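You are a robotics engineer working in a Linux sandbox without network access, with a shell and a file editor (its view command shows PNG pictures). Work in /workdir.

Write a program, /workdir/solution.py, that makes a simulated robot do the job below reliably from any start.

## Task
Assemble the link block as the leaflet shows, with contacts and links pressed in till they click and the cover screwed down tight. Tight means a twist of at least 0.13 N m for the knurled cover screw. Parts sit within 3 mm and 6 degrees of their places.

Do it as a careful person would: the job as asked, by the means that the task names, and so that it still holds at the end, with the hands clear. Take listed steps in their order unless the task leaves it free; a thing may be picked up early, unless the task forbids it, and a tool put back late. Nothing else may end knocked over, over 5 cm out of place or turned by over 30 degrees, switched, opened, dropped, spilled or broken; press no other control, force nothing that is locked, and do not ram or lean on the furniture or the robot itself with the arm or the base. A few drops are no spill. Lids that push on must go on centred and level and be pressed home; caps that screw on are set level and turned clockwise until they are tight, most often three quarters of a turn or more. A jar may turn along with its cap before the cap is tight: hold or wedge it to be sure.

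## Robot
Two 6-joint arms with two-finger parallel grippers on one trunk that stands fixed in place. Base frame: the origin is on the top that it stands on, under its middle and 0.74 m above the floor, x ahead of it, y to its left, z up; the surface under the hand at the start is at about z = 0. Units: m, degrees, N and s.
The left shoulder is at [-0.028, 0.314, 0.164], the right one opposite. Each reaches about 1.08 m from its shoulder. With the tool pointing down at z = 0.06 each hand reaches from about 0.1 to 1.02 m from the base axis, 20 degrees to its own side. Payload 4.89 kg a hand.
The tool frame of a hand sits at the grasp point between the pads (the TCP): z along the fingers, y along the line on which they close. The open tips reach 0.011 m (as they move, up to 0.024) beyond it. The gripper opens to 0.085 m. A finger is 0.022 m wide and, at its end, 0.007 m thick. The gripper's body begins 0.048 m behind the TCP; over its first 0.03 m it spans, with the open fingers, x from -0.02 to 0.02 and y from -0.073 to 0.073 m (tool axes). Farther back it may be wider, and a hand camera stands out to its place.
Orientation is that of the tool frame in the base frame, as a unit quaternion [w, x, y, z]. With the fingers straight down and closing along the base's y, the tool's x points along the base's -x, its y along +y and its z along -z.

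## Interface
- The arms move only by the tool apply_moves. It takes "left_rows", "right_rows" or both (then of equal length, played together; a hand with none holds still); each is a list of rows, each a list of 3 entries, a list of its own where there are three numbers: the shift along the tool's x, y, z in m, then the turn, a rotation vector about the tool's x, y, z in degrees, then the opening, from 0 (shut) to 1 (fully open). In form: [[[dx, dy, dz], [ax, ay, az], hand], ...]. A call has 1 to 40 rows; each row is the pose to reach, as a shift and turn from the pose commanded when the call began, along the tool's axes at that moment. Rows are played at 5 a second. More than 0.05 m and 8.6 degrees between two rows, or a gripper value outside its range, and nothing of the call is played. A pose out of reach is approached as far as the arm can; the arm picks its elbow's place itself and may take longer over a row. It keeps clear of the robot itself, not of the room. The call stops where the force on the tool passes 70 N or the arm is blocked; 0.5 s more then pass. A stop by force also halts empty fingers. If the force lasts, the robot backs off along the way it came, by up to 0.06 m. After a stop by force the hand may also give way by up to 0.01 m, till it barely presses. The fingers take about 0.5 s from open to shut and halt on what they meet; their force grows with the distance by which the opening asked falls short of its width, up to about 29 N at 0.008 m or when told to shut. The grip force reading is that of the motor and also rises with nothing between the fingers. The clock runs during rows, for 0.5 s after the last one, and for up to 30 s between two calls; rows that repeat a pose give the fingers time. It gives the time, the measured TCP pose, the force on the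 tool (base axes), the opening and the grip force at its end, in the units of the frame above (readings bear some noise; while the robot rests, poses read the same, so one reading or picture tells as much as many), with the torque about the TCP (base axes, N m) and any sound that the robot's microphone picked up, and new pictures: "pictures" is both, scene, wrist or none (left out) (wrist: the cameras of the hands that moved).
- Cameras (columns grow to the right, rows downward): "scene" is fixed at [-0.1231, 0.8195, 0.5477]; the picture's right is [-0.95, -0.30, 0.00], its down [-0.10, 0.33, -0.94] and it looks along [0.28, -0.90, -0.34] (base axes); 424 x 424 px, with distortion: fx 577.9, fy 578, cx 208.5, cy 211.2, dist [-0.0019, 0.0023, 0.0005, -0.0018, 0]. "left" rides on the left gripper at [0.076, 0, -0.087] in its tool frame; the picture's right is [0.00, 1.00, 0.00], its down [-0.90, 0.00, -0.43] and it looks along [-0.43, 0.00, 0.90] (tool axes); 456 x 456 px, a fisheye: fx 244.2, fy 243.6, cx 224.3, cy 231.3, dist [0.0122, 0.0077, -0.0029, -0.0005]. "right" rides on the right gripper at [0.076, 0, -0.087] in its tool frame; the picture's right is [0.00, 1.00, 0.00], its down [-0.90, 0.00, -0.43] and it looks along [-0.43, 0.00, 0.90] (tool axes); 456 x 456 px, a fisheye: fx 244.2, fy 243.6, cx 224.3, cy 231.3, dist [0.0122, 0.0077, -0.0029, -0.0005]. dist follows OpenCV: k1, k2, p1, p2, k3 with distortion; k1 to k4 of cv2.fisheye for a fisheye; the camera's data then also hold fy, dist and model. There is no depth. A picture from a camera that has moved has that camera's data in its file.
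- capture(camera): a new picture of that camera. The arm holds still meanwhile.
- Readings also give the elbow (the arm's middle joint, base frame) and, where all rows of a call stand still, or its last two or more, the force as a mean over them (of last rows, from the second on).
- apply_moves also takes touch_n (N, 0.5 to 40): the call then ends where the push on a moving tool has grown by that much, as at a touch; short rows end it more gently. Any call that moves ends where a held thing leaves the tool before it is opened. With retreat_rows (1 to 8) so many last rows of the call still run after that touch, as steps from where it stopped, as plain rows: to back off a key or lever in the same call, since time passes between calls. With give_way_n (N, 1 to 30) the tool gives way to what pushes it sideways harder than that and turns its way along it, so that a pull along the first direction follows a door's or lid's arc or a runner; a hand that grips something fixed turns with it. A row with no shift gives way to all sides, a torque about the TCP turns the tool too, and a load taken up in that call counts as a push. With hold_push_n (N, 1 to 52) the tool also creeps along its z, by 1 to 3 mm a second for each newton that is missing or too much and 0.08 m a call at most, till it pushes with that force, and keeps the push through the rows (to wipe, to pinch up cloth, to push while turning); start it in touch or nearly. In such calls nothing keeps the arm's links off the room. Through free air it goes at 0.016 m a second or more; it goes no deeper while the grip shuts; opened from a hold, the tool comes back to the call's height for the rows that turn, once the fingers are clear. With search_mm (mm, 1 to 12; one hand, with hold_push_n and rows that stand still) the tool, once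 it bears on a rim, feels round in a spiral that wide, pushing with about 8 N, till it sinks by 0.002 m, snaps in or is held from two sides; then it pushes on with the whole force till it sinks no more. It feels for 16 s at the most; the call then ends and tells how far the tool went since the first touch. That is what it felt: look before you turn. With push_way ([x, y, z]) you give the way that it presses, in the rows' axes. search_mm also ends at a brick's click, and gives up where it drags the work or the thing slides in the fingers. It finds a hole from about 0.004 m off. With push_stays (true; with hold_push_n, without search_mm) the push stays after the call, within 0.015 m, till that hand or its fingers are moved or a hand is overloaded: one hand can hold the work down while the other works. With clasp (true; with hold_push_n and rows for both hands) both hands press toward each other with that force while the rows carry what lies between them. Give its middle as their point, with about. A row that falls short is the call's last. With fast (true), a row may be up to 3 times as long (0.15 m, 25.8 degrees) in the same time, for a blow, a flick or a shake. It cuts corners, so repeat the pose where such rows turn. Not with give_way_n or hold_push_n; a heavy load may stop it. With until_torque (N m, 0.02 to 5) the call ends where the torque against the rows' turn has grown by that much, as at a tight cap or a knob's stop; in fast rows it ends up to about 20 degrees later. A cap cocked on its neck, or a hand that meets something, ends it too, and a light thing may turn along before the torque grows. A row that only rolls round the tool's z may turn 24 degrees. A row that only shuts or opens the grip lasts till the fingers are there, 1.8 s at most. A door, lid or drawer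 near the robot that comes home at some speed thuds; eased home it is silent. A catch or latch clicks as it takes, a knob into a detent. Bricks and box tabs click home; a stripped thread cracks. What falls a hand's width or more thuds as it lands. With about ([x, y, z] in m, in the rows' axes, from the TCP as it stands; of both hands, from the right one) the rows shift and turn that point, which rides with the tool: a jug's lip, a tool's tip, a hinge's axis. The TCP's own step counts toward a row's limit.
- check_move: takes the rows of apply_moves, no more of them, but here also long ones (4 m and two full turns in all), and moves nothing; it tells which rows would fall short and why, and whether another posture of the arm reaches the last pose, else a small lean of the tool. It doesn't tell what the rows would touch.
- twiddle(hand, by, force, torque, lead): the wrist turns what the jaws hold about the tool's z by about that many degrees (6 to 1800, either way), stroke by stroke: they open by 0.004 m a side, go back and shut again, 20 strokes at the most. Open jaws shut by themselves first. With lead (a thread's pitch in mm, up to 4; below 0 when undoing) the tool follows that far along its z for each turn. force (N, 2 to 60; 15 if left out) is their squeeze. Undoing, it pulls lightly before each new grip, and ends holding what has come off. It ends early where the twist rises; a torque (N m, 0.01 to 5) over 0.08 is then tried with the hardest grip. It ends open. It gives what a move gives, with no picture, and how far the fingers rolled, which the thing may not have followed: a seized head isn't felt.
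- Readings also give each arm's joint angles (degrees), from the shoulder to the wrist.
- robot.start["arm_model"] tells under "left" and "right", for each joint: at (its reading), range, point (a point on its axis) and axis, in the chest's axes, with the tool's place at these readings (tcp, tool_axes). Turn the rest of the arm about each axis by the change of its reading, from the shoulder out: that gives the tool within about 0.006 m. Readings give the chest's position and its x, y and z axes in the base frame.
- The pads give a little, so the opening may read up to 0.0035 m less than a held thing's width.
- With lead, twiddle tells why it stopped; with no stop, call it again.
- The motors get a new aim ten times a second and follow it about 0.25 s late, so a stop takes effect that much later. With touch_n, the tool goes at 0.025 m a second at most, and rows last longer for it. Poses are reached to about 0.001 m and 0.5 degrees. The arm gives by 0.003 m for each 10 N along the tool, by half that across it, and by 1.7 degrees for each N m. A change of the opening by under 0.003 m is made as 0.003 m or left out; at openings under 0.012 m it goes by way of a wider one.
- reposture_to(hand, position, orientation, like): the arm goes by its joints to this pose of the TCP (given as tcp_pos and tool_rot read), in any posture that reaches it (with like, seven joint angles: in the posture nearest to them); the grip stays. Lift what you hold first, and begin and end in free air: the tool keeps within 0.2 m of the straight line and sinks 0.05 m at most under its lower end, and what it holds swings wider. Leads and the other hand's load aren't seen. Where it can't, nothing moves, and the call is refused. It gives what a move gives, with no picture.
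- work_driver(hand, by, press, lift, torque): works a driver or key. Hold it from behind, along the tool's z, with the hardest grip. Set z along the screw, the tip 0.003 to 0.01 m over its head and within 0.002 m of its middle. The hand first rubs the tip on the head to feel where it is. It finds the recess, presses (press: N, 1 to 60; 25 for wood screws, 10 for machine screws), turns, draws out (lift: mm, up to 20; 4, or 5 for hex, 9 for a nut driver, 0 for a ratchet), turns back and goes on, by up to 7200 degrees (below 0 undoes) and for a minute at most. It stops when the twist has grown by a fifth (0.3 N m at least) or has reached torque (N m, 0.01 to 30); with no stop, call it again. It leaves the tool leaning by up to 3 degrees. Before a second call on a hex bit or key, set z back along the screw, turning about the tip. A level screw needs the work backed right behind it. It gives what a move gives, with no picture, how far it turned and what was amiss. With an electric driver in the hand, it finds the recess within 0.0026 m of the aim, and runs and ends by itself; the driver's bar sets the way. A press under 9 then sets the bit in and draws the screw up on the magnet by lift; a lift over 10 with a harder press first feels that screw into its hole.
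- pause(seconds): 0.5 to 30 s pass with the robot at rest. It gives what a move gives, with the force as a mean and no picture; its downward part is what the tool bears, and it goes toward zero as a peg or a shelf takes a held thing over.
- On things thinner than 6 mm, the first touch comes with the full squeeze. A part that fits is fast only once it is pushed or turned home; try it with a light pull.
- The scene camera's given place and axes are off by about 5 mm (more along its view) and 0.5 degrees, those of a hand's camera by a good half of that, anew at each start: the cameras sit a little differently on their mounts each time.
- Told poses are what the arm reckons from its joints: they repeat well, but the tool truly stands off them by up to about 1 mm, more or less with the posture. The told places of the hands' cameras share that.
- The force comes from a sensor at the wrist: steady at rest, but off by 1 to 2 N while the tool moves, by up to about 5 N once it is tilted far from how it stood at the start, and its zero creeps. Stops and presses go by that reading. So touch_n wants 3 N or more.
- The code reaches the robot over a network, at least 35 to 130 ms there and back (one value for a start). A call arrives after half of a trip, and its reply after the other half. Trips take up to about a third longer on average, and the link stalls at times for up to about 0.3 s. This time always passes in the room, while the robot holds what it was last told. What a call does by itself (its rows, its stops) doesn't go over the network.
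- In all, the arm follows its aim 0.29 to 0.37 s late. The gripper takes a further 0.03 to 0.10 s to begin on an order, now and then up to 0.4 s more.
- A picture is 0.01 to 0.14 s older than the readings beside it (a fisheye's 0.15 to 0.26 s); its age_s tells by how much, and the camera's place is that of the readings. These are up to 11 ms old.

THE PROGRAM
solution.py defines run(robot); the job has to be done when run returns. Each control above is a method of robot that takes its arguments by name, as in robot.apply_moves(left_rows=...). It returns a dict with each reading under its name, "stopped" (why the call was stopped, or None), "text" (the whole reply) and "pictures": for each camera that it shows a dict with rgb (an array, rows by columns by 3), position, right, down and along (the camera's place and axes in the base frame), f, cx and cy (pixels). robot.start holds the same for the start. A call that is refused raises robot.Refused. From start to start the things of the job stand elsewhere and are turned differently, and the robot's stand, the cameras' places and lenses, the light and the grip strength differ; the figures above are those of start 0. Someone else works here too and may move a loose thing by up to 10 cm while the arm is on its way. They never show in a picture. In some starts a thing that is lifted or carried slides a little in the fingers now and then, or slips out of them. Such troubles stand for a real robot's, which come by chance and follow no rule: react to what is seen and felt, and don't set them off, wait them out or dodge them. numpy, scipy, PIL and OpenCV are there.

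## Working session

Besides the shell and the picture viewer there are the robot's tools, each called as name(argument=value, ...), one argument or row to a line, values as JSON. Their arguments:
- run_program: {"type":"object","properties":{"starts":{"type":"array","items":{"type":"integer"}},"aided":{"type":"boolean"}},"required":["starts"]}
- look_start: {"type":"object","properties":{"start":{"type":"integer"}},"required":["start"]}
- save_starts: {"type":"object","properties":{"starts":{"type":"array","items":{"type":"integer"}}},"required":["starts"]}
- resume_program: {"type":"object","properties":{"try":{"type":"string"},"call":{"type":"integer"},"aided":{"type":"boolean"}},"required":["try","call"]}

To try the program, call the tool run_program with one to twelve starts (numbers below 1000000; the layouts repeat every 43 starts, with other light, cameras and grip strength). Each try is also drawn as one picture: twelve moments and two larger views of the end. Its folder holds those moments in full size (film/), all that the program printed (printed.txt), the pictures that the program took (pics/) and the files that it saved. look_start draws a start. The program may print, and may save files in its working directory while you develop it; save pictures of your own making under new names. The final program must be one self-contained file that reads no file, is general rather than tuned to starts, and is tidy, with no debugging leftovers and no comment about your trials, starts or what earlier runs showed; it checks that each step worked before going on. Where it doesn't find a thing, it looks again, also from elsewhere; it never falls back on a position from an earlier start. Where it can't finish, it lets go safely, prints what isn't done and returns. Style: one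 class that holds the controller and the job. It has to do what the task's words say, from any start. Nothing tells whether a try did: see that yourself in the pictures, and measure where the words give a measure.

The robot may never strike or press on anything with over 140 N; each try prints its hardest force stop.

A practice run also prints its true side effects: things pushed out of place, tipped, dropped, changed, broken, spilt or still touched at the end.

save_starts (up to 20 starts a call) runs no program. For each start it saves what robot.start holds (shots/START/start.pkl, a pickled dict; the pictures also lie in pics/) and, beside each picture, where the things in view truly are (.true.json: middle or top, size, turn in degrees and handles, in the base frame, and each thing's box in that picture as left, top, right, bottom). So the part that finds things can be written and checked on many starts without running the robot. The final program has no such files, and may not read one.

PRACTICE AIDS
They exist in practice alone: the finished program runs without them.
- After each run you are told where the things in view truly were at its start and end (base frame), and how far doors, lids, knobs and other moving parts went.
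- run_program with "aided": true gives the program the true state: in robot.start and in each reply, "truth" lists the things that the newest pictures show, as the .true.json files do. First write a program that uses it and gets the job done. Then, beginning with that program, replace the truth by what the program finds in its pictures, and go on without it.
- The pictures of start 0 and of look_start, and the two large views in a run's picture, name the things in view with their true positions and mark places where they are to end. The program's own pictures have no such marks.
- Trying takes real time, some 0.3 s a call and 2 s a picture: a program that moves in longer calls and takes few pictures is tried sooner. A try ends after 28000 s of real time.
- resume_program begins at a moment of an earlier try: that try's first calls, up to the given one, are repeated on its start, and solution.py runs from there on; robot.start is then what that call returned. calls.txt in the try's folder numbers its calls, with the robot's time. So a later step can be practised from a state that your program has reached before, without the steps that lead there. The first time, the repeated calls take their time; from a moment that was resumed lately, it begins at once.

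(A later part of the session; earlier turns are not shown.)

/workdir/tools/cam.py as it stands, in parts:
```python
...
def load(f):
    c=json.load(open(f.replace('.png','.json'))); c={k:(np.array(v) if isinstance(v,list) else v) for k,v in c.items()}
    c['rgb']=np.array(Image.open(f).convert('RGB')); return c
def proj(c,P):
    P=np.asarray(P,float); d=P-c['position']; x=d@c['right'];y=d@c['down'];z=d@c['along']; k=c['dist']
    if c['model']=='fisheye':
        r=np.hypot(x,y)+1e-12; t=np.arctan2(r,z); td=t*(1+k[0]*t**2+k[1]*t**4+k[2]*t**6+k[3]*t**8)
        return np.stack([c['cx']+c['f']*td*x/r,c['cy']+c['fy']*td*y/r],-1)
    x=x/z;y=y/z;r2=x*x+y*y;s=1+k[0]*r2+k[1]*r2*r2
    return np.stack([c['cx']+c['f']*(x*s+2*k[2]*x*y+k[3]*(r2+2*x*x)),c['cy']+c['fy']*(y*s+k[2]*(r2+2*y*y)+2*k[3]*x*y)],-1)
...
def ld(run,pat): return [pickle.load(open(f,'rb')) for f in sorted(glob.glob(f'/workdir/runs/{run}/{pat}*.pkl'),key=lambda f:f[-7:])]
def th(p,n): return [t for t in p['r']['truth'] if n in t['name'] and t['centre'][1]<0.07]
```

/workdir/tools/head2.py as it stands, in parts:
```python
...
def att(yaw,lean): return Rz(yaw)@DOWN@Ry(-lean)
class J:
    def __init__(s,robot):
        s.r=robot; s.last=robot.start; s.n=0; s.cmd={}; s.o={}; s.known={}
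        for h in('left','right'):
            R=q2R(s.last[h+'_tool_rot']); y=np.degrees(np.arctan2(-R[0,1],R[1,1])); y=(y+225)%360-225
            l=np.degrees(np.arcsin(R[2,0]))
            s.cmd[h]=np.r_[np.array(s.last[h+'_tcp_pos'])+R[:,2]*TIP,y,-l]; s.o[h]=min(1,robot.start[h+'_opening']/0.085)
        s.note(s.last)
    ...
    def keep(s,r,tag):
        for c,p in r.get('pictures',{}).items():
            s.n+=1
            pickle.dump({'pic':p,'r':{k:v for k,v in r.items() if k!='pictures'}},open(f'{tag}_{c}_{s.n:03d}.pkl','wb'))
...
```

```bash
cd /workdir; cat > dev/final.py <<'EOF'
"""Assembles the link block: contacts, links, barriers, cover and cover screws.

The left arm does the work and finds everything with its wrist camera; the right
arm is folded out of its way. A thing's pose is (x, y, z, yaw), its frame has x
pointing away from the robot, and a hand pose is (x, y, z, yaw, lean) of the
point between the fingertips. Units are m, N and degrees.
"""
import cv2
import numpy as np
from scipy.optimize import least_squares
from scipy.spatial.transform import Rotation

TIP = 0.0238                                  # fingertips beyond the TCP
CAMERA = np.array([0.076, 0, -0.087 - TIP])   # wrist camera from the fingertips, tool axes
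CLEAR = 0.125                                 # fingertip height that clears all the work

# The kit: places on the base and on the two trays.
SOCKETS = [(x, y) for x in (0.022, -0.022) for y in (0.04, 0, -0.04)]   # back row first
PHASES = {'red': (0, 0.04), 'yellow': (0, 0), 'blue': (0, -0.04)}
GROOVES = [(0, 0.02), (0, -0.02)]
POSTS = [(0, 0.07), (0, -0.07)]
CONTACT_HOLES = [(x, y) for y in (-0.033, 0.033) for x in (0.06, 0, -0.06)]
LINK_SLOTS = [(-0.0526, y) for y in (0.046, 0, -0.046)]
BARRIER_SLOTS = [(0.0497, 0.046), (0.0497, 0.0038)]
SCREW_HOLES = [(0.0235, -0.0442), (0.0776, -0.0442)]

# Colour, outline and height by which each thing is first picked out.
OUTLINES = {'base': ('blue', (0.084, 0.164), 0.033),
            'contact tray': ('green', (0.186, 0.130), 0.012),
            'link tray': ('green', (0.201, 0.136), 0.012),
            'cover': ('amber', (0.054, 0.164), 0.026)}
OVERVIEWS = [(0.36, -0.2, 0.23, 0, 0), (0.34, -0.08, 0.28, 0, 0),
             (0.34, -0.3, 0.24, 0, 0), (0.24, -0.2, 0.3, -90, 0)]

# Kinds of model edge, and the mix of colours in which each one brightens outward.
RIM, FOOT, HOLE, LINE, AMBER, KNOB = range(6)
CHANNELS = np.array([[1 / 3] * 3] * 4 + [[-0.7, 0, 0.7], [0.7, 0, -0.7]])


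class LinkBlockAssembler:

    def __init__(self, robot):
        self.robot = robot
        self.state = robot.start
        self.opening = {'left': 0.3, 'right': 0.1}
        self.picture = None
        self.grey = None
        self.mount = np.zeros(6)
        self.level = 0.0
        self.models = self.edge_models()
        self.poses = {}
        self.clicked = False

    # ---------------------------------------------------------------- motion

    @staticmethod
    def attitude(yaw, lean):
        """Tool axes; a positive lean tips the wrist toward the camera's side."""
        return Rotation.from_euler('ZY', [yaw, 180 - lean], degrees=True).as_matrix()

    @staticmethod
    def turn(yaw):
        c, s = np.cos(np.radians(yaw)), np.sin(np.radians(yaw))
        return np.array([[c, -s], [s, c]])

    def tool(self, hand='left'):
        w, x, y, z = self.state[hand + '_tool_rot']
        return np.array(self.state[hand + '_tcp_pos']), Rotation.from_quat([x, y, z, w]).as_matrix()

    def here(self, hand='left'):
        tcp, axes = self.tool(hand)
        yaw = (np.degrees(np.arctan2(-axes[0, 1], axes[1, 1])) + 225) % 360 - 225
        return np.r_[tcp + axes[:, 2] * TIP, yaw, -np.degrees(np.arcsin(axes[2, 0]))]

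    def rows(self, path, opening, hand='left'):
        tcp, axes = self.tool(hand)
        rows = []
        for pose in path:
            goal = self.attitude(*pose[3:])
            shift = axes.T @ (pose[:3] - goal[:, 2] * TIP - tcp)
            swing = Rotation.from_matrix(axes.T @ goal).as_rotvec(degrees=True)
            rows.append([shift.tolist(), swing.tolist(), opening])
        return rows

    @staticmethod
    def line(start, goal, step, swing):
        way = np.asarray(goal) - start
        count = int(max(np.linalg.norm(way[:3]) / step, np.linalg.norm(way[3:]) / swing)) + 1
        return [start + way * (i + 1) / count for i in range(count)]

    def note(self, reply):
        self.state = reply
        self.picture = reply.get('pictures', {}).get('left')
        for line in reply['text'].split('\n'):
            if line.startswith('heard'):
                self.clicked = 'pop' not in line and (self.clicked or 'snap' in line)
        return reply['stopped']

    def play(self, rows, hand='left', **options):
        return self.note(self.robot.apply_moves(**{hand + '_rows': rows}, **options))

    def move(self, goal, look=False, step=0.045, hand='left'):
        """Goes to a hand pose through free air."""
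        path = self.line(self.here(hand), goal, step, 8)
        while path:
            part, path = path[:20], path[20:]
            rest = [] if path else part[-1:] * (3 if look else 1)
            options = {'pictures': 'wrist'} if look and not path else {}
            stopped = self.play(self.rows(part + rest, self.opening[hand], hand), hand, **options)
            if stopped:
                raise RuntimeError(f'the {hand} arm was stopped: {stopped}')

    def trim(self, goal):
        """Takes out what a move left of its error."""
        for _ in range(3):
            if np.abs(self.here()[:2] - goal[:2]).max() < 0.00035:
                break
            self.move(goal)

    def rise(self, height=CLEAR):
        pose = self.here()
        if pose[2] < height - 0.004:
            pose[2] = height
            self.move(pose, step=0.02)

    def travel(self, goal, look=True, height=CLEAR):
        """Goes up, across and down to a hand pose."""
        goal = np.array(goal, float)
        if np.abs(self.here() - goal)[:2].max() > 0.006 or np.abs(self.here() - goal)[3:].max() > 4:
            self.rise(height)
            if goal[2] < height - 0.004:
                self.move(np.r_[goal[:2], height, goal[3:]])
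        self.move(goal, look)

    def feel(self, shift, force, step=0.004):
        """Shifts the hand until it meets that force; tells whether it did."""
        way = self.tool()[1].T @ shift
        count = min(int(np.linalg.norm(way) / step) + 1, 38)
        rows = [[(way * min(i + 1, count) / count).tolist(), [0, 0, 0], self.opening['left']]
                for i in range(count + 1)]
        return bool(self.play(rows, touch_n=force))

    def lower(self, height, force, step=0.004):
        return self.feel([0, 0, height - self.here()[2]], force, step)

    def fingers(self, opening):
        self.opening['left'] = opening
        self.play([[[0, 0, 0], [0, 0, 0], opening]] * 2)
        return self.state['left_opening']

    def reaches(self, *poses):
        start, path = self.here(), []
        for pose in poses:
            path += self.line(start, pose, 0.1, 45)
            start = path[-1]
        return 'every row is in reach' in self.robot.check_move(left_rows=self.rows(path, 0.45))['text']

    # ---------------------------------------------------------------- vision

    @staticmethod
    def edge_models():
        """Edge points of each thing: x, y, z, outward normal and kind."""
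        def box(centre, size, z, kind, margin=0.0025, pitch=0.004):
            points = []
            for axis in (0, 1):
                half = size[1 - axis] / 2 - margin
                for t in np.linspace(-half, half, int(2 * half / pitch) + 2) if half > 0 else ():
                    for normal in np.eye(2)[[axis, axis]] * [[1], [-1]]:
                        points.append([*(centre + normal * size[axis] / 2 + t * normal[::-1]), z, *normal, kind])
            return points

        def ring(centre, diameter, z, kind):
            angles = np.linspace(0, 2 * np.pi, 20, endpoint=False)
            return [[*(centre + n * diameter / 2), z, *n, kind] for n in np.c_[np.cos(angles), np.sin(angles)]]

        def tray(size):
            return box((0, 0), size, 0.016, RIM, 0.008, 0.006) + box((0, 0), size, 0, FOOT, 0.008, 0.006)

        models = {
            'base': [box((0, 0), (0.0839, 0.1637), 0.033, RIM, 0.005)]
            + [box(at, (0.0147, 0.018), 0.033, HOLE, 0.003) for at in SOCKETS]
            + [box(at, (0.077, 0.0048), 0.033, HOLE, 0.003, 0.005) for at in GROOVES],
            'contact tray': [tray((0.1858, 0.130))] + [ring(at, 0.0265, 0.016, LINE) for at in CONTACT_HOLES],
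            'link tray': [tray((0.2012, 0.136))]
            + [box(at, (0.0686, 0.0186), 0.016, LINE) for at in LINK_SLOTS]
            + [box(at, (0.0809, 0.0078), 0.016, LINE, pitch=0.006) for at in BARRIER_SLOTS]
            + [ring(at, 0.0245, 0.016, LINE) for at in SCREW_HOLES],
            'cover': [box((0, 0), (0.0537, 0.1637), 0.026, AMBER, 0.006), ring((0, 0), 0.018, 0.041, KNOB)]}
        return {name: np.vstack(parts) for name, parts in models.items()}

    def camera(self, picture=None, mount=None):
        """A picture with the camera's place corrected for how it sits on its mount."""
        picture = picture or self.picture
        mount = self.mount if mount is None else mount
        u, _, v = np.linalg.svd(np.stack([picture['right'], picture['down'], picture['along']], 1))
        return dict(picture, place=picture['position'] + u @ v @ mount[:3],
                    axes=u @ v @ Rotation.from_rotvec(mount[3:], degrees=True).as_matrix())

    @staticmethod
    def project(camera, points):
        x, y, z = np.moveaxis((points - camera['place']) @ camera['axes'], -1, 0)
        radius = np.hypot(x, y) + 1e-12
        angle = np.arctan2(radius, z)
        scale = angle * np.polyval([*camera['dist'][3::-1], 1], angle ** 2) / radius
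        return np.stack([camera['cx'] + camera['f'] * x * scale, camera['cy'] + camera['fy'] * y * scale], -1)

    @staticmethod
    def in_sight(camera, pixels):
        """Whether pixels lie in the image circle and above the fingers."""
        u, v = pixels[..., 0] - camera['cx'], pixels[..., 1] - camera['cy']
        return (np.hypot(u, v) < 255) & (np.abs(u) < 220) & (v > -227) & (v < 21)

    def colours(self, camera, pixels):
        """Colours at these pixels, with the bench as (1, 1, 1)."""
        pixels = pixels.astype(np.float32)
        return cv2.remap(camera['rgb'].astype(np.float32), pixels[..., 0], pixels[..., 1], cv2.INTER_CUBIC,
                         borderMode=cv2.BORDER_REPLICATE) / (1 if self.grey is None else self.grey)

    def top_view(self, centre, size, cell, yaw=0):
        """The newest picture laid onto a level plane: colours, what is in sight, and x, y."""
        camera = self.camera()
        spans = [np.arange(-int(s / cell / 2), int(s / cell / 2) + 1) * cell for s in size]
        xy = np.stack(np.meshgrid(*spans, indexing='ij'), -1) @ self.turn(yaw).T + centre[:2]
        pixels = self.project(camera, np.dstack([xy, np.full(xy.shape[:2], centre[2])]))
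        return self.colours(camera, pixels), self.in_sight(camera, pixels), xy

    @staticmethod
    def likeness(image, colour):
        """From -1 to 1, how much each pixel has that colour."""
        r, g, b = np.moveaxis(np.log(np.maximum(image, 0) + 0.04), -1, 0)
        margins = {'green': (g - r - 0.12, g - b - 0.02), 'blue': (b - r - 0.25, b - g - 0.12),
                   'amber': (r - b - 0.7, r - g - 0.25), 'brass': (r - b - 0.25, r - g),
                   'red': (r - g - 0.55, 0.4 + b - g), 'yellow': (g - b - 0.6, r - g)}
        return np.clip(np.minimum(*margins[colour]) * 10, -1, 1)

    def rectangles(self, score, size, cell, border, count):
        """The best places (row, column, yaw, score) for a rectangle with a clear border."""
        reach = int((np.hypot(*size) / 2 + border) / cell) + 2
        grid = np.stack(np.meshgrid(*[np.arange(-reach, reach + 1) * cell] * 2, indexing='ij'), -1)
        yaws, maps = np.arange(-90, 90, 3), []
        for yaw in yaws:
            gap = (np.abs(grid @ self.turn(yaw)) - np.array(size) / 2).max(-1)
            inside = np.clip(0.5 - gap / cell, 0, 1)
            kernel = inside * (1 + (gap > -border)) - (1 - inside) * (gap < border)
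            maps.append(cv2.filter2D(score.astype(np.float32), -1, (kernel / np.abs(kernel).sum()).astype(np.float32),
                                     borderType=cv2.BORDER_CONSTANT))
        best, which, places = np.max(maps, 0), np.argmax(maps, 0), []
        for _ in range(count):
            i, j = np.unravel_index(best.argmax(), best.shape)
            places.append((i, j, yaws[which[i, j]], best[i, j]))
            cv2.circle(best, (int(j), int(i)), int(0.7 * min(size) / cell), -1, -1)
        return places

    def placed(self, model, pose):
        return np.c_[model[:, :2] @ self.turn(pose[3]).T, model[:, 2]] + pose[:3]

    def profiles(self, camera, model, pose, reach):
        """Edge strength across each visible model point, in quarter pixels out to reach."""
        points = self.placed(model, pose)
        outward = np.c_[model[:, 3:5] @ self.turn(pose[3]).T, np.zeros(len(model))]
        pixels, kind = self.project(camera, points), model[:, 5].astype(int)
        facing = ((camera['place'] - points) * outward).sum(1) > 0
        shown = self.in_sight(camera, pixels) & (kind != np.where(facing, RIM, FOOT))
        if shown.sum() < 25:
            return None
        points, outward, pixels, kind = points[shown], outward[shown], pixels[shown], kind[shown]
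        along = self.project(camera, points + np.cross(outward, [0, 0, 1e-4])) - pixels
        along /= np.linalg.norm(along, axis=1, keepdims=True)
        normal = along[:, ::-1] * [-1, 1]
        normal *= np.sign((normal * (self.project(camera, points + outward * 1e-4) - pixels)).sum(1))[:, None]
        across = pixels[:, None] + np.arange(-reach - 2, reach + 2.01, 0.25)[:, None] * normal[:, None]
        colour = sum(self.colours(camera, across + k * along[:, None]) for k in (-1.2, 0, 1.2)) / 3
        level = (colour * CHANNELS[kind][:, None]).sum(2)
        before, after = level[:, :-16], level[:, 16:]
        ridge = 2 * level[:, 8:-8] - np.maximum(before, after) - (before + after) / 2
        strength = np.where((kind == LINE)[:, None], ridge, level[:, 12:-4] - level[:, 4:-12])
        return model[shown], pixels, normal, strength

    def edges(self, camera, model, pose, reach):
        """The picture's edges next to the model's: points, pixels, normals, and how many were sought."""
        found = self.profiles(camera, model, pose, reach)
        if found is None:
            return None
        model, pixels, normal, strength = found
        peak = strength.argmax(1)
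        inner = np.clip(peak, 1, strength.shape[1] - 2)
        a, b, c = (strength[np.arange(len(peak)), inner + k] for k in (-1, 0, 1))
        offset = (inner + np.clip(0.5 * (a - c) / np.minimum(a - 2 * b + c, -1e-9), -1, 1)) / 4 - reach
        clear = (peak == inner) & (b > 0.035)
        if clear.sum() < 15:
            return None
        return model[clear], (pixels + offset[:, None] * normal)[clear], normal[clear], len(clear)

    def misfit(self, camera, edges, pose):
        return ((self.project(camera, self.placed(edges[0], pose)) - edges[1]) * edges[2]).sum(1)

    def fit(self, name, pose):
        """Fits a thing's edges to the newest picture; gives its pose and the share that agree."""
        camera, model, pose = self.camera(), self.models[name], np.array(pose, float)
        height = pose[2]
        grid = np.stack(np.meshgrid(*[np.linspace(-1, 1, n) for n in (17, 17, 1, 9)]), -1).reshape(-1, 4)
        for span in np.array([[0.008, 0.008, 0, 4], [0.002, 0.002, 0, 1]]):
            found = self.profiles(camera, model, pose, 20)
            if found is None:
                return pose, 0
            votes = np.clip(found[3] / 0.1, 0, 1) ** 2 / 2 + np.clip(found[3] / 0.5, 0, 1)
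            votes = cv2.GaussianBlur(votes, (0, 0), span[0] * 300, sigmaY=0.01)
            slopes = np.stack([self.misfit(camera, found, pose + d / 100) * 100 for d in np.diag(span)])
            index = np.clip(np.rint((grid @ slopes + 20) * 4).astype(int), 0, votes.shape[1] - 1)
            pose += grid[votes[np.arange(len(votes)), index].sum(1).argmax()] * span
        for reach in (2, 1.5):
            found = self.edges(camera, model, pose, reach)
            if found is None:
                return pose, 0
            stiffness = 1e4 if name == 'cover' else 500
            pose = least_squares(lambda p: np.r_[self.misfit(camera, found, p), [(p[2] - height) * stiffness] * 4],
                                 pose, loss='cauchy', f_scale=0.4, x_scale=[1e-3, 1e-3, 1e-3, 1]).x
        agree = np.abs(self.misfit(camera, found, pose)) < 0.8
        if min(np.abs(found[0][agree, 3:5]).sum(0)) < 8:
            return pose, 0
        return pose, agree.sum() / found[3]

    def search(self, name):
        """Looks for a thing all over the newest picture."""
        colour, size, z = OUTLINES[name]
        image, shown, xy = self.top_view(np.array([0.32, -0.22, z]), (0.56, 0.8), 0.0025)
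        fits = [self.fit(name, [*xy[i, j], self.level, yaw + flip])
                for i, j, yaw, score in self.rectangles(self.likeness(image, colour) * shown, size, 0.0025, 0.008, 2)
                for flip in ((0, 180) if name == 'link tray' else (0,)) if score > 0.1]
        pose, share = max(fits, key=lambda f: f[1], default=(None, 0))
        return pose if share > 0.4 else None

    def find(self, name):
        """Finds a thing anew, from one overview after another."""
        for overview in OVERVIEWS:
            self.travel(overview)
            if self.grey is None:
                image, shown, _ = self.top_view(np.array([0.3, -0.2, 0]), (0.36, 0.6), 0.004)
                light = image[shown].mean(1)
                self.grey = np.median(image[shown][light > np.median(light)], 0)
            pose = self.search(name)
            if pose is not None:
                self.poses[name] = pose
                return
        raise RuntimeError(f'the {name} was not found')

    def confirm(self, name):
        """Measures a thing in the newest picture; false if it has moved and had to be found anew."""
        known = self.poses[name]
        pose, share = self.fit(name, [*known[:2], self.level, known[3]])
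        self.log('confirm', name, pose, share)
        if share < 0.4:
            self.find(name)
            return False
        self.poses[name] = pose
        return np.abs(pose - known)[:2].max() < 0.005 and abs(pose[3] - known[3]) < 3

    def spot(self, name, at, z, yaw=0, lean=0):
        """The hand pose over a place on a thing."""
        pose = self.poses[name]
        return np.r_[pose[:2] + self.turn(pose[3]) @ at, pose[2] + z, pose[3] + yaw, lean]

    def hover(self, name, at, z, yaw=0, lean=0, height=CLEAR):
        """Hovers over a place on a thing until the thing is seen to be there."""
        if name not in self.poses:
            self.find(name)
        for _ in range(5):
            self.travel(self.spot(name, at, z, yaw, lean), height=height)
            if self.confirm(name):
                return
        raise RuntimeError(f'the {name} could not be made out from close by')

    def under_camera(self, at, yaw, lean=0, short=0):
        """The place for the fingertips that brings the camera over a place, less so much."""
        offset = (self.attitude(yaw, lean) @ CAMERA)[:2]
        return at - offset * (1 - short / np.linalg.norm(offset))

    def calibrate(self):
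        """Finds how the camera sits on the hand, from views of the base on several sides."""
        for _ in range(3):
            self.find('base')
            views = []
            for yaw, lean, z, short in ((0, 0, 0.11, 0.03), (-180, 0, 0.11, 0.03), (-180, 25, 0.14, 0.12),
                                        (-90, 20, 0.11, 0.1), (0, -20, 0.11, 0)):
                self.travel(self.spot('base', self.under_camera((0, 0), yaw, lean, short), z, yaw, lean), height=z)
                pose, share = self.fit('base', self.poses['base'])
                if share > 0.4:
                    views.append((self.picture, self.edges(self.camera(), self.models['base'], pose, 1.5)))
            if len(views) < 5:
                continue

            def misfits(x):
                return [self.misfit(self.camera(picture, x[:6]), edges, x[6:]) for picture, edges in views]

            scale = np.array([0.006] * 3 + [0.6] * 3 + [1, 1, 0.003, 1000])
            x = least_squares(lambda x: np.concatenate(misfits(x) + [x / scale]), np.r_[self.mount, pose],
                              loss='cauchy', f_scale=0.4, x_scale=[1e-3] * 3 + [1] * 3 + [1e-3] * 3 + [1]).x
            self.log('calibrate', x, [np.median(np.abs(m)) for m in misfits(x)])
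            if max(np.median(np.abs(m)) for m in misfits(x)) < 0.7:
                self.mount, self.poses['base'], self.level = x[:6], x[6:], x[8]
                return
        raise RuntimeError('the camera could not be calibrated on the base')

    def log(self, *a):
        pass

    # ------------------------------------------------------------------- job

    def take(self, goal, opening, width):
        """Lowers the open hand from its hover, grips and lifts; tells whether it holds that width."""
        self.opening['left'] = opening
        above = np.r_[goal[:2], self.here()[2], goal[3:]]
        self.move(above)
        self.trim(above)
        blocked = self.lower(goal[2], 8)
        if blocked or abs(self.fingers(0) - width) > 0.0018:
            self.fingers(opening)
            self.rise()
            return False
        self.feel([0, 0, 0.02], 15)
        self.rise()
        return abs(self.state['left_opening'] - width) < 0.0018

    def insert(self, goal, depth, force):
        """Lowers the held part into its place, feeling for the way in where it meets the rim."""
        above = np.r_[goal[:2], goal[2] + depth + 0.005, goal[3:]]
        self.move(above, step=0.02)
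        self.trim(above)
        self.lower(goal[2] - 0.006, 5, 0.003)
        if self.here()[2] > goal[2] + depth / 2:
            self.play([[[0, 0, 0], [0, 0, 0], 0]] * 3, hold_push_n=max(force, 9), search_mm=5,
                      push_way=(self.tool()[1].T @ [0, 0, -1]).tolist())
        elif force > 5:
            self.lower(goal[2] - 0.01, force, 0.002)
        self.log('insert', self.here() - goal, self.clicked)
        return self.here()[2] < goal[2] + depth / 2

    def press(self, at, top, force):
        """Presses on a part of the block with shut fingertips; gives how far it stands proud."""
        goal = self.spot('base', at, top, -90)
        self.rise(goal[2] + 0.012)
        self.opening['left'] = 0
        self.move(goal + [0, 0, 0.012, 0, 0])
        self.lower(goal[2] - 0.012, force, 0.002)
        proud = self.here()[2] - goal[2]
        self.log('press', proud, self.clicked)
        self.move(goal + [0, 0, 0.012, 0, 0], step=0.01)
        return proud

    def fit_contact(self, hole, socket):
        for _ in range(3):
            self.opening['left'] = 0.3
            self.hover('contact tray', self.under_camera(hole, -90), 0.07, -90, height=0.11)
            image, _, xy = self.top_view(self.spot('contact tray', hole, 0.044), (0.04, 0.04), 0.0003)
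            i, j, yaw, score = self.rectangles(self.likeness(image, 'brass'), (0.0132, 0.0165), 0.0003, 0.002, 1)[0]
            self.log('contact', xy[i, j], yaw, score, xy[i, j] - self.spot('contact tray', hole, 0)[:2])
            tray = self.poses['contact tray']
            at, yaw = (xy[i, j] - tray[:2]) @ self.turn(tray[3]), yaw - 90 - tray[3]
            self.hover('contact tray', at, 0.06, yaw, height=0.06)
            if self.take(self.spot('contact tray', at, 0.030, yaw), 0.3, 0.013):
                break
        else:
            raise RuntimeError('a contact could not be taken')
        self.clicked = False
        self.hover('base', socket, 0.09, -90)
        if not self.insert(self.spot('base', socket, 0.037, -90), 0.02, 17):
            raise RuntimeError('a contact does not go in')
        self.fingers(0.3)
        self.press(socket, 0.051, 28)

    def slide_tray(self):
        """Draws the link tray away from the right arm's foot if the links are out of reach there."""
        for shift in np.arange(0, 0.046, 0.005):
            poses = [self.spot('link tray', slot, z, -90, 20) + [shift - 0.006, 0, 0, 0, 0]
                     for slot in LINK_SLOTS for z in (0.08, 0.028, 0.08)]
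            if self.reaches(*poses):
                break
        self.log('slide', shift)
        if shift:
            self.opening['left'] = 0.17
            self.hover('link tray', BARRIER_SLOTS[1], 0.07)
            self.move(self.spot('link tray', BARRIER_SLOTS[1], 0.06))
            self.lower(self.level + 0.023, 8)
            self.fingers(0)
            self.feel([shift, 0, 0], 12, 0.003)
            self.fingers(0.17)
            self.poses['link tray'][0] += shift

    def lean_for(self, at, z, yaw, leans):
        """The first lean at which a place on the link tray is well within reach."""
        for lean in leans:
            goal = self.spot('link tray', at, z, yaw, lean)
            above = goal + [0, 0, CLEAR - z, 0, 0]
            if self.reaches(above, goal, above + [0.005, -0.015, 0, 0, 0]):
                return lean
        return leans[-1]

    def fit_link(self, slot, place):
        lean = self.lean_for(slot, 0.029, -90, (20, 28))
        for _ in range(3):
            self.opening['left'] = 0.42
            self.hover('link tray', slot, 0.07, -90, lean)
            if self.take(self.spot('link tray', slot, 0.029, -90, lean), 0.42, 0.024):
                break
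        else:
            raise RuntimeError('a link could not be taken')
        self.clicked = False
        self.hover('base', place, 0.1, -90, lean)
        if not self.insert(self.spot('base', place, 0.056, -90, lean), 0.016, 15):
            raise RuntimeError('a link does not go in')
        self.fingers(0.42)
        self.press(place, 0.065, 32)

    def fit_barrier(self, slot, groove):
        lean = self.lean_for(slot, 0.038, 0, (0, 12, 24))
        for _ in range(3):
            self.opening['left'] = 0.17
            self.hover('link tray', slot, 0.07, 0, lean)
            if self.take(self.spot('link tray', slot, 0.038, 0, lean), 0.17, 0.003):
                break
        else:
            raise RuntimeError('a barrier could not be taken')
        self.hover('base', groove, 0.11, 0, lean)
        if not self.insert(self.spot('base', groove, 0.057, 0, lean), 0.008, 5):
            raise RuntimeError('a barrier does not go in')
        self.fingers(0.14)
        self.rise(0.09)
        self.press(groove, 0.067, 5)

    def fit_cover(self):
        for _ in range(3):
            self.opening['left'] = 0.4
            self.hover('cover', self.under_camera((0, 0), 0, 0, 0.04), 0.09)
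            self.hover('cover', (0, 0), 0.07, height=0.07)
            if self.take(self.spot('cover', (0, 0), 0.029), 0.4, 0.018):
                break
        else:
            raise RuntimeError('the cover could not be taken')
        self.hover('base', (0.02, 0), CLEAR)
        self.move(self.spot('base', (0, 0), 0.095), look=True)
        self.log('cover in hand', *self.fit('cover', self.here()[:4] - [0, 0, 0.029, 0]), self.here())
        if not self.insert(self.spot('base', (0, 0), 0.076), 0.004, 5):
            raise RuntimeError('the cover does not go on')
        self.fingers(0.4)

    def fit_screw(self, hole, post):
        lean = self.lean_for(hole, 0.0215, -90, (20, 28))
        for _ in range(3):
            self.opening['left'] = 0.42
            self.hover('link tray', hole, 0.07, -90, lean)
            if self.take(self.spot('link tray', hole, 0.0215, -90, lean), 0.42, 0.02):
                break
        else:
            raise RuntimeError('a screw could not be taken')
        self.hover('base', post, 0.11, -90, lean)
        if not self.insert(self.spot('base', post, 0.0845, -90, lean), 0.004, 4):
            raise RuntimeError('a screw does not go in')
        self.fingers(0.36)
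        self.hover('base', post, CLEAR, 0)
        self.move(self.spot('base', post, 0.1))
        self.trim(self.spot('base', post, 0.1))
        self.lower(self.spot('base', post, 0.083)[2], 6)
        for _ in range(4):
            if self.note(self.robot.twiddle(hand='left', by=900, force=15, lead=1.0, torque=0.17)):
                break
        self.opening['left'] = 0.36
        self.rise(0.11)
        self.press(post, 0.086, 5)

    def assemble(self):
        self.move((0.38, 0.06, 0.25, 0, 0))
        for place in ((0.3, -0.27, 0.38), (0.3, -0.2, 0.64), (0.13, -0.07, 0.62)):
            self.move((*place, 0, 0), hand='right')
        self.calibrate()
        for hole, socket in zip(CONTACT_HOLES, SOCKETS):
            self.fit_contact(hole, socket)
        self.hover('link tray', (0.04, 0.046), CLEAR, -90, 10)
        self.slide_tray()
        self.hover('link tray', (0.02, 0.046), CLEAR, -90, 10)
        shares = np.array([[self.likeness(self.top_view(self.spot('link tray', slot, 0.036), (0.012, 0.006), 0.001,
                                                        self.poses['link tray'][3])[0], colour).mean()
                            for slot in LINK_SLOTS] for colour in PHASES])
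        self.log('colours', shares)
        for share, place in zip(shares, PHASES.values()):
            self.fit_link(LINK_SLOTS[share.argmax()], place)
        for slot, groove in zip(BARRIER_SLOTS, GROOVES):
            self.fit_barrier(slot, groove)
        self.fit_cover()
        for hole, post in zip(SCREW_HOLES, POSTS):
            self.fit_screw(hole, post)
        self.travel(OVERVIEWS[0])


def run(robot):
    LinkBlockAssembler(robot).assemble()
EOF
cat > dev/tail.py <<'EOF'


import pickle as _pk, sys as _sys, traceback as _tb
class _Spy:
    def __init__(s, robot):
        s._r = robot; s.start = robot.start; s.Refused = robot.Refused; s.n = 0; s.f = open('log.txt', 'w'); s.job = None
    def w(s, *a):
        def f(x):
            if isinstance(x, str): return x
            try: return np.array2string(np.asarray(x, float), precision=4, suppress_small=True, max_line_width=300).replace('\n', '')
            except Exception: return str(x)
        print(*[f(x) for x in a], file=s.f, flush=True)
    def __getattr__(s, name):
        def call(**k):
            r = getattr(s._r, name)(**k); s.n += 1
            who = '<'.join([f.name for f in _tb.extract_stack()[::-1] if f.name not in ('call', 'play', 'run', '<module>', 'assemble', '<lambda>')][:3])
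            if name == 'check_move':
                s.w(f'#{s.n} check', r['text'][:110].replace('\n', ' ')); return r
            extra = [l for l in r['text'].split('\n') if not l.startswith(('left_', 'right_', 'chest', 'time_s', 'pictures', 'hardest', 'stops so'))]
            q = r['left_tool_rot']; R = Rotation.from_quat([*q[1:], q[0]]).as_matrix(); tip = np.array(r['left_tcp_pos']) + R[:, 2] * TIP
            s.w(f"#{s.n} t{r['time_s']} {who}", (tip * 1e3).round(1), 'F', r['left_force'], 'o', r['left_opening'], r['left_finger_force'], {a: b for a, b in k.items() if 'rows' not in a and a != 'pictures'} or '',
                str(extra or '').replace('the force on the tool changed by as much as was asked', 'TOUCH').replace("; the commanded pose now lies on the row's line, as far along as the tool got", ''))
            for c, p in r.get('pictures', {}).items():
                _pk.dump({'pic': p, 'r': {a: b for a, b in r.items() if a != 'pictures'}, 'who': who, 'mount': s.job.mount, 'grey': s.job.grey, 'level': s.job.level, 'poses': dict(s.job.poses)}, open(f'p_{s.n:03d}.pkl', 'wb'))
            if r.get('pictures') and 'truth' in r:
                for t in r['truth']:
                    d = np.array(t['centre']) - tip
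                    if np.hypot(*d[:2]) < 0.02 and d[2] > -0.035 and r['left_finger_force'] > 10 and 'base' not in t['name']:
                        s.w('      held', t['name'], (R.T @ d * 1e3).round(1), 'yaw', t['yaw'], 'tilt', t['tilt'])
            return r
        return call
def run(robot):
    spy = _Spy(robot); job = LinkBlockAssembler(spy); spy.job = job; job.log = lambda *a: spy.w('   >>', *a)
    try:
        DEV_ENTRY(job) if 'DEV_ENTRY' in globals() else job.assemble()
    except Exception:
        spy.w(_tb.format_exc()); print(_tb.format_exc()[-300:])
EOF
cat dev/final.py dev/tail.py > solution.py
python3 - <<'EOF'
import sys; sys.path[:0]=['/workdir/dev','/workdir/tools']
from final import *
from head2 import att
print(np.abs(LinkBlockAssembler.attitude(-70,20)-att(-70,20)).max())
from cam import ld,th
import pickle
class R: start=pickle.load(open('/workdir/shots/0/start.pkl','rb'))
j=LinkBlockAssembler(R); print(j.here(),{k:len(v) for k,v in j.models.items()})
cal=pickle.load(open('/workdir/dev/cal.pkl','rb'))
for s in cal:
    x,j.grey=cal[s]; j.mount=np.r_[x[:3]*1e-3,x[3:6]]; j.level=x[10]*1e-3
    j.picture=ld(f'017_start{s}','over')[0]['pic']
    for n in OUTLINES:
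        j.poses[n]=j.search(n)
    print(s,[None if v is None else round(j.fit(n,v)[1],2) for n,v in j.poses.items()])
    row=[]
    for p in ld(f'017_start{s}','ctop'):
        j.picture=p['pic'];c=j.camera();t=min(th(p,'fork'),key=lambda t:np.hypot(*(c['position'][:2]-t['centre'][:2])))
        image,_,xy=j.top_view(np.r_[t['centre'][:2],0.044+j.level],(0.04,0.04),0.0003)
        a,b,yaw,sc=j.rectangles(j.likeness(image,'brass'),(0.0132,0.0165),0.0003,0.002,1)[0]
        row.append([*((xy[a,b]-t['centre'][:2])*1e3).round(1).tolist(),int(yaw-90-t['yaw']),round(float(sc),2)])
    print(row)
EOF
```

```text
2.220446049250313e-16
[ 0.3872 -0.0253  0.3302  0.     -0.    ] {'base': 280, 'contact tray': 324, 'link tray': 452, 'cover': 122}
1 [np.float64(0.91), np.float64(0.92), np.float64(0.68), np.float64(0.93)]
[[0.6, 1.8, 0, 0.79], [0.9, 1.5, -1, 0.8], [1.2, 1.5, 0, 0.8], [1.2, 2.1, -3, 0.8], [1.2, 2.1, 1, 0.8], [0.9, 1.8, -1, 0.75]]
3 [np.float64(0.91), np.float64(0.9), np.float64(0.8), np.float64(0.93)]
[[-1.8, -0.3, 1, 0.79], [-1.2, 0.3, 0, 0.74], [-1.2, 0.3, 1, 0.8], [-1.5, 0.9, 2, 0.82], [-1.5, 0.3, 2, 0.83], [-1.8, 0.0, 0, 0.82]]
7 [np.float64(0.93), np.float64(0.91), np.float64(0.78), np.float64(0.8)]
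[[-0.3, 0.9, -1, 0.77], [0.3, 1.2, 0, 0.75], [-0.3, 1.2, -1, 0.79], [0.9, -0.3, -1, 0.75], [-0.3, 0.3, 0, 0.81], [0.3, 0.6, 1, 0.77]]
12 [np.float64(0.95), np.float64(0.84), np.float64(0.76), np.float64(0.95)]
[[1.5, 0.3, 0, 0.79], [0.9, 0.0, 1, 0.81], [1.2, -1.5, 2, 0.51], [1.5, 0.0, 0, 0.78], [0.6, 0.3, 0, 0.74], [1.2, -0.3, 1, 0.73]]
18 [np.float64(0.92), np.float64(0.89), np.float64(0.72), np.float64(0.89)]
[[-0.9, 0.0, -1, 0.63], [-1.2, 0.6, 0, 0.68], [-0.9, 0.3, -1, 0.75], [-1.2, 0.0, -1, 0.7], [-1.2, 0.0, 0, 0.74], [-1.8, 0.3, 1, 0.69]]
23 [np.float64(0.93), np.float64(0.88), np.float64(0.72), np.float64(0.87)]
[[2.4, -1.2, 1, 0.63], [1.2, -0.6, -1, 0.64], [1.5, -1.5, 1, 0.78], [1.8, -0.9, -2, 0.75], [1.8, -1.2, 1, 0.85], [1.8, -0.6, -1, 0.83]]
```

run_program(
  starts=[0,1,3],
  aided=true,
)

```text
start 0: the program ran to its end; ended at 182 s after 89 calls; force stops 0; side effects: none; picture: runs/018_start0/film.png
truly, at the start (base frame, m): blue contact base middle [0.354, -0.233, 0.036], turned -84.0 degrees; white phase barrier middle [0.342, -0.389, 0.027], turned -101.0 degrees; white phase barrier middle [0.334, -0.431, 0.027], turned -101.0 degrees; amber clear cover middle [0.189, -0.229, 0.032], turned -113.0 degrees; heavy fork contact middle [0.24, 0.028, 0.024], turned -71.0 degrees; heavy fork contact middle [0.22, -0.035, 0.024], turned -129.0 degrees; heavy fork contact middle [0.298, 0.01, 0.024], turned -97.0 degrees; heavy fork contact middle [0.278, -0.053, 0.024], turned -80.0 degrees; heavy fork contact middle [0.355, -0.009, 0.024], turned -86.0 degrees; heavy fork contact middle [0.335, -0.072, 0.024], turned -66.0 degrees; red blade link middle [0.233, -0.416, 0.023], turned -101.0 degrees; yellow blade link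 middle [0.225, -0.461, 0.023], turned -101.0 degrees; blue blade link middle [0.242, -0.37, 0.023], turned -101.0 degrees; knurled cover screw middle [0.3, -0.473, 0.018], turned 29.0 degrees; knurled cover screw middle [0.353, -0.483, 0.018], turned 50.0 degrees; link block leaflet middle [0.543, -0.283, 0.133], turned -94.0 degrees
truly, at the end (base frame, m): blue contact base middle [0.354, -0.233, 0.036], turned -84.0 degrees; white phase barrier middle [0.342, -0.389, 0.027], turned -101.0 degrees; white phase barrier middle [0.334, -0.431, 0.027], turned -101.0 degrees; amber clear cover middle [0.189, -0.229, 0.032], turned -113.0 degrees; heavy fork contact middle [0.239, 0.028, 0.024], turned -71.0 degrees; heavy fork contact middle [0.38, -0.27, 0.031], turned -84.0 degrees; heavy fork contact middle [0.296, 0.009, 0.024], turned -98.0 degrees; heavy fork contact middle [0.375, -0.231, 0.031], turned -84.0 degrees; heavy fork contact middle [0.366, -0.026, 0.024], turned -15.0 degrees; heavy fork contact middle [0.371, -0.191, 0.031], turned -84.0 degrees; red blade link middle [0.233, -0.416, 0.023], turned -101.0 degrees; yellow blade link middle [0.225, -0.461, 0.023], turned -101.0 degrees; blue blade link middle [0.242, -0.37, 0.023], turned -101.0 degrees; knurled cover screw middle [0.3, -0.473, 0.018], turned 29.0 degrees; green kit board middle [0.286, -0.022, 0.008], turned -108.0 degrees; black pressure gauge middle [0.354, 0.137, 0.041], turned -68.0 degrees
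ove(pose, step=0.02)
    ~~~~~~~~~^^^^^^^^^^^^^^^^^
  File "solution.py", line 111, in move
    raise RuntimeError(f'the {hand} arm was stopped: {stopped}')
RuntimeError: the left arm was stopped: stopped in row 4 (left hand): the held thing left the tool; the commanded pose is now the measured one

start 1: the program ran to its end; ended at 502 s after 288 calls; force stops 0; side effects: linkblock barrier1 is still touched; picture: runs/018_start1/film.png
truly, at the start (base frame, m): blue contact base middle [0.344, -0.241, 0.036], turned -96.0 degrees; white phase barrier middle [0.281, -0.377, 0.027], turned -82.0 degrees; white phase barrier middle [0.287, -0.418, 0.027], turned -82.0 degrees; amber clear cover middle [0.208, -0.236, 0.032], turned -75.0 degrees; heavy fork contact middle [0.284, 0.025, 0.024], turned -81.0 degrees; heavy fork contact middle [0.252, -0.033, 0.024], turned -140.0 degrees; heavy fork contact middle [0.336, -0.003, 0.024], turned -108.0 degrees; heavy fork contact middle [0.305, -0.062, 0.024], turned -90.0 degrees; heavy fork contact middle [0.389, -0.032, 0.024], turned -97.0 degrees; heavy fork contact middle [0.358, -0.09, 0.024], turned -77.0 degrees; red blade link middle [0.187, -0.436, 0.023], turned -82.0 degrees; yellow blade link middle [0.193, -0.482, 0.023], turned -82.0 degrees; blue blade link middle [0.18, -0.391, 0.023], turned -82.0 degrees; knurled cover screw middle [0.268, -0.47, 0.018], turned 48.0 degrees; knurled cover screw middle [0.321, -0.462, 0.018], turned 68.0 degrees; green kit board middle [0.321, -0.032, 0.008], turned -118.0 degrees
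truly, at the end (base frame, m): blue contact base middle [0.343, -0.242, 0.036], turned -96.0 degrees; white phase barrier middle [0.345, -0.22, 0.046], turned -96.0 degrees; white phase barrier middle [0.34, -0.08, 0.264], turned -90.0 degrees; amber clear cover middle [0.208, -0.236, 0.032], turned -75.0 degrees; heavy fork contact middle [0.317, -0.279, 0.031], turned -96.0 degrees; heavy fork contact middle [0.361, -0.283, 0.031], turned -96.0 degrees; heavy fork contact middle [0.321, -0.239, 0.031], turned -96.0 degrees; heavy fork contact middle [0.365, -0.244, 0.031], turned -96.0 degrees; heavy fork contact middle [0.325, -0.2, 0.031], turned -96.0 degrees; heavy fork contact middle [0.369, -0.204, 0.031], turned -95.0 degrees; red blade link middle [0.347, -0.202, 0.05], turned -96.0 degrees; yellow blade link middle [0.343, -0.242, 0.05], turned -96.0 degrees; blue blade link middle [0.338, -0.281, 0.05], turned -96.0 degrees; knurled cover screw middle [0.291, -0.468, 0.018], turned 47.0 degrees; knurled cover screw middle [0.345, -0.461, 0.018], turned 68.0 degrees; green kit board middle [0.322, -0.032, 0.008], turned -118.0 degrees
ion.py", line 523, in fit_barrier
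    self.hover('base', groove, 0.11, 0, lean)
    ~~~~~~~~~~^^^^^^^^^^^^^^^^^^^^^^^^^^^^^^^
  File "solution.py", line 371, in hover
    raise RuntimeError(f'the {name} could not be made out from close by')
RuntimeError: the base could not be made out from close by

start 3: the program ran to its end; ended at 250 s after 141 calls; force stops 0; side effects: none; picture: runs/018_start3/film.png
truly, at the start (base frame, m): blue contact base middle [0.338, -0.234, 0.036], turned -93.0 degrees; white phase barrier middle [0.372, -0.4, 0.027], turned -98.0 degrees; white phase barrier middle [0.366, -0.441, 0.027], turned -98.0 degrees; amber clear cover middle [0.207, -0.256, 0.032], turned -107.0 degrees; heavy fork contact middle [0.237, 0.016, 0.024], turned -37.0 degrees; heavy fork contact middle [0.254, -0.048, 0.024], turned -96.0 degrees; heavy fork contact middle [0.294, 0.032, 0.024], turned -64.0 degrees; heavy fork contact middle [0.312, -0.032, 0.024], turned -47.0 degrees; heavy fork contact middle [0.352, 0.048, 0.024], turned -53.0 degrees; heavy fork contact middle [0.37, -0.015, 0.024], turned -33.0 degrees; red blade link middle [0.265, -0.431, 0.023], turned -98.0 degrees; yellow blade link middle [0.258, -0.477, 0.023], turned -98.0 degrees; blue blade link middle [0.271, -0.386, 0.023], turned -98.0 degrees; knurled cover screw middle [0.334, -0.485, 0.018], turned 32.0 degrees; knurled cover screw middle [0.388, -0.493, 0.018], turned 53.0 degrees; green kit board middle [0.318, -0.439, 0.008], turned -98.0 degrees
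truly, at the end (base frame, m): blue contact base middle [0.337, -0.234, 0.036], turned -93.0 degrees; white phase barrier middle [0.372, -0.4, 0.027], turned -98.0 degrees; white phase barrier middle [0.366, -0.441, 0.027], turned -98.0 degrees; amber clear cover middle [0.207, -0.256, 0.032], turned -107.0 degrees; heavy fork contact middle [0.239, 0.017, 0.03], turned -29.0 degrees; heavy fork contact middle [0.358, -0.275, 0.031], turned -92.0 degrees; heavy fork contact middle [0.359, -0.235, 0.031], turned -93.0 degrees; heavy fork contact middle [0.317, -0.193, 0.031], turned -92.0 degrees; red blade link middle [0.265, -0.431, 0.023], turned -98.0 degrees; yellow blade link middle [0.258, -0.477, 0.023], turned -98.0 degrees; blue blade link middle [0.271, -0.386, 0.023], turned -98.0 degrees; green kit board middle [0.303, 0.0, 0.008], turned -74.0 degrees; push-in hose tail middle [0.292, 0.137, 0.03], turned 177.0 degrees; blue release collet middle [0.23, 0.137, 0.016], turned -136.0 degrees; black pressure gauge middle [0.354, 0.137, 0.041], turned -68.0 degrees; black kit board middle [0.292, 0.17, 0.008], turned -90.0 degrees
ove(pose, step=0.02)
    ~~~~~~~~~^^^^^^^^^^^^^^^^^
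  File "solution.py", line 111, in move
    raise RuntimeError(f'the {hand} arm was stopped: {stopped}')
RuntimeError: the left arm was stopped: stopped in row 5 (left hand): the held thing left the tool; the commanded pose is now the measured one
```

```bash
cd /workdir; for d in runs/018*; do echo $d; grep -E ">> (calib|insert|press|slide|colours|cover)|heard|Error|twiddle|rolled" $d/log.txt | cut -c1-190 | grep -v "^#.*heard: snap" ; done
```

```text
runs/018_start0
   >> calibrate [-0.0022 -0.0016  0.0023 -0.8689 -0.2513 -0.004   0.3515 -0.2342 -0.0012  6.2273] [0.2568 0.2926 0.24   0.3128 0.2334]
#30 t64.7 insert<fit_contact<_run_code [ 370.3 -191.7   35.4] F [-0.8  0.7  1.1] o 0.0129 28.9 {'hold_push_n': 17, 'search_mm': 5, 'push_way': [-0.0016346293322929324, 0.004163602987150052, 
   >> insert [ 0.001   0.0003 -0.0012 -0.2043  0.1534] 1.
   >> press 0.0003 1.
   >> insert [ 0.0012  0.      0.0013 -0.4908  0.8011] 0.
   >> press 0.0011 1.
#73 t154.6 insert<fit_contact<_run_code [ 378.8 -271.6   35.7] F [0.  0.2 1.9] o 0.0132 28.7 {'hold_push_n': 17, 'search_mm': 5, 'push_way': [-0.0013341133996389693, -0.0014901266607661651, 
   >> insert [ 0.0007 -0.0004 -0.0005 -0.1926 -2.4353] 1.
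   >> press 0.0003 1.
    raise RuntimeError(f'the {hand} arm was stopped: {stopped}')
RuntimeError: the left arm was stopped: stopped in row 4 (left hand): the held thing left the tool; the commanded pose is now the measured one
runs/018_start1
   >> calibrate [-0.     -0.0039 -0.0002 -0.5158  0.2686 -0.0945  0.3443 -0.2394  0.001  -6.2997] [0.2826 0.3274 0.2661 0.2392 0.3186]
#31 t61.9 insert<fit_contact<_run_code [ 370.2 -201.9   37.1] F [ 0.3 -0.1  1.7] o 0.0128 36.9 {'hold_push_n': 17, 'search_mm': 5, 'push_way': [0.004443005414350728, 0.004029284262407138, 0.
   >> insert [-0.0009 -0.0001 -0.0012  0.4418  0.1618] 1.
   >> press -0.0009 1.
   >> insert [ 0.0001  0.0001  0.0003 -0.0509  0.2381] 1.
   >> press 0.0002 1.
   >> insert [-0.0003 -0.0003  0.001  -0.2993  0.143 ] 1.
   >> press 0.0003 1.
#97 t175.7 insert<fit_contact<_run_code [ 325.1 -197.8   37.3] F [0.  0.4 1.2] o 0.0133 36.9 {'hold_push_n': 17, 'search_mm': 5, 'push_way': [0.0011780954257294843, -0.004314349462306446, 0.
   >> insert [-0.0018  0.0002 -0.0001 -0.0001 -0.4612] 1.
   >> press 0.0002 1.
#119 t212.0 insert<fit_contact<_run_code [ 321.1 -236.7   37.7] F [-0.2  0.8  1.8] o 0.0133 36.9 {'hold_push_n': 17, 'search_mm': 5, 'push_way': [0.004029284262407138, -0.004443005414350728,
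   >> insert [-0.0003  0.0008 -0.0005 -0.2231 -0.008 ] 1.
   >> press -0.0006 1.
   >> insert [ 0.0003 -0.0029  0.0012  0.0293 -1.7402] 0.
   >> press -0.0003 1.
   >> slide 0.025
   >> colours [[-1.  1. -1.] [-1. -1.  1.] [ 1. -1. -1.]]
#181 t317.5 insert<fit_link<_run_code [ 347.  -200.6   61.6] F [-0.3 -0.1  0.3] o 0.024 37.3 {'hold_push_n': 15, 'search_mm': 5, 'push_way': [0.3439099283520982, -0.0032753326509723513, 0.93
   >> insert [-0.0005  0.0004  0.0054 -0.1586  0.6291] 1.
   >> press 0.0004 1.
   >> insert [-0.0001 -0.0002  0.0012 -0.2951 -0.0423] 1.
   >> press 0.0004 1.
   >> insert [-0.0012  0.0004  0.0017 -0.0543  1.6665] 0.
   >> press 0.0001 1.
   >> insert [ 0.0008 -0.0006  0.0024 -0.0419  0.5834] 1.
#250 t435.1 fingers<fit_barrier<_run_code [ 345.4 -220.5   60.5] F [0.1 0.  2. ] o 0.0121 0.2  ["left joints allow a turn about the tool's z of: [220.0, -120.0]", 'heard: pop']
   >> press -0.0004 1.
    raise RuntimeError(f'the {name} could not be made out from close by')
RuntimeError: the base could not be made out from close by
runs/018_start3
   >> calibrate [ 0.0003 -0.0019 -0.0026 -0.7125  0.2364 -0.523   0.3364 -0.2334  0.0002 -2.1283] [0.3289 0.2722 0.2559 0.2383 0.3376]
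#33 t66.4 insert<fit_contact<_run_code [ 361.3 -193.7   36.9] F [-0.5  0.3  2. ] o 0.0129 35.6 {'hold_push_n': 17, 'search_mm': 5, 'push_way': [0.0014419466279477293, 0.0013878736293996892, 
   >> insert [ 0.001   0.0007 -0.0007  0.0167  0.4261] 1.
   >> press -0.0002 1.
   >> insert [ 0.0008  0.0008  0.0012 -0.6679  0.6438] 0.
   >> press -0.0004 1.
   >> insert [ 0.0005 -0.0006 -0.0007 -0.2228  0.3275] 1.
   >> press 0. 1.
#104 t187.6 insert<fit_contact<_run_code [ 317.2 -192.2   37.3] F [-0.2  0.5  1.8] o 0.0129 35.7 {'hold_push_n': 17, 'search_mm': 5, 'push_way': [-0.00709726898129493, -0.0012738687915144738
   >> insert [ 0.001   0.0007  0.0004 -0.0129 -0.4893] 1.
   >> press 0.0004 1.
#124 t222.8 insert<fit_contact<_run_code [ 315.4 -231.6   37.9] F [0.1 0.3 1.5] o 0.0129 35.9 {'hold_push_n': 17, 'search_mm': 5, 'push_way': [-9.60005760034556e-05, -0.005656033936203617, 0
   >> insert [ 0.0009  0.001   0.001  -0.2649  0.7371] 1.
   >> press 0.0005 1.
    raise RuntimeError(f'the {hand} arm was stopped: {stopped}')
RuntimeError: the left arm was stopped: stopped in row 5 (left hand): the held thing left the tool; the commanded pose is now the measured one
```

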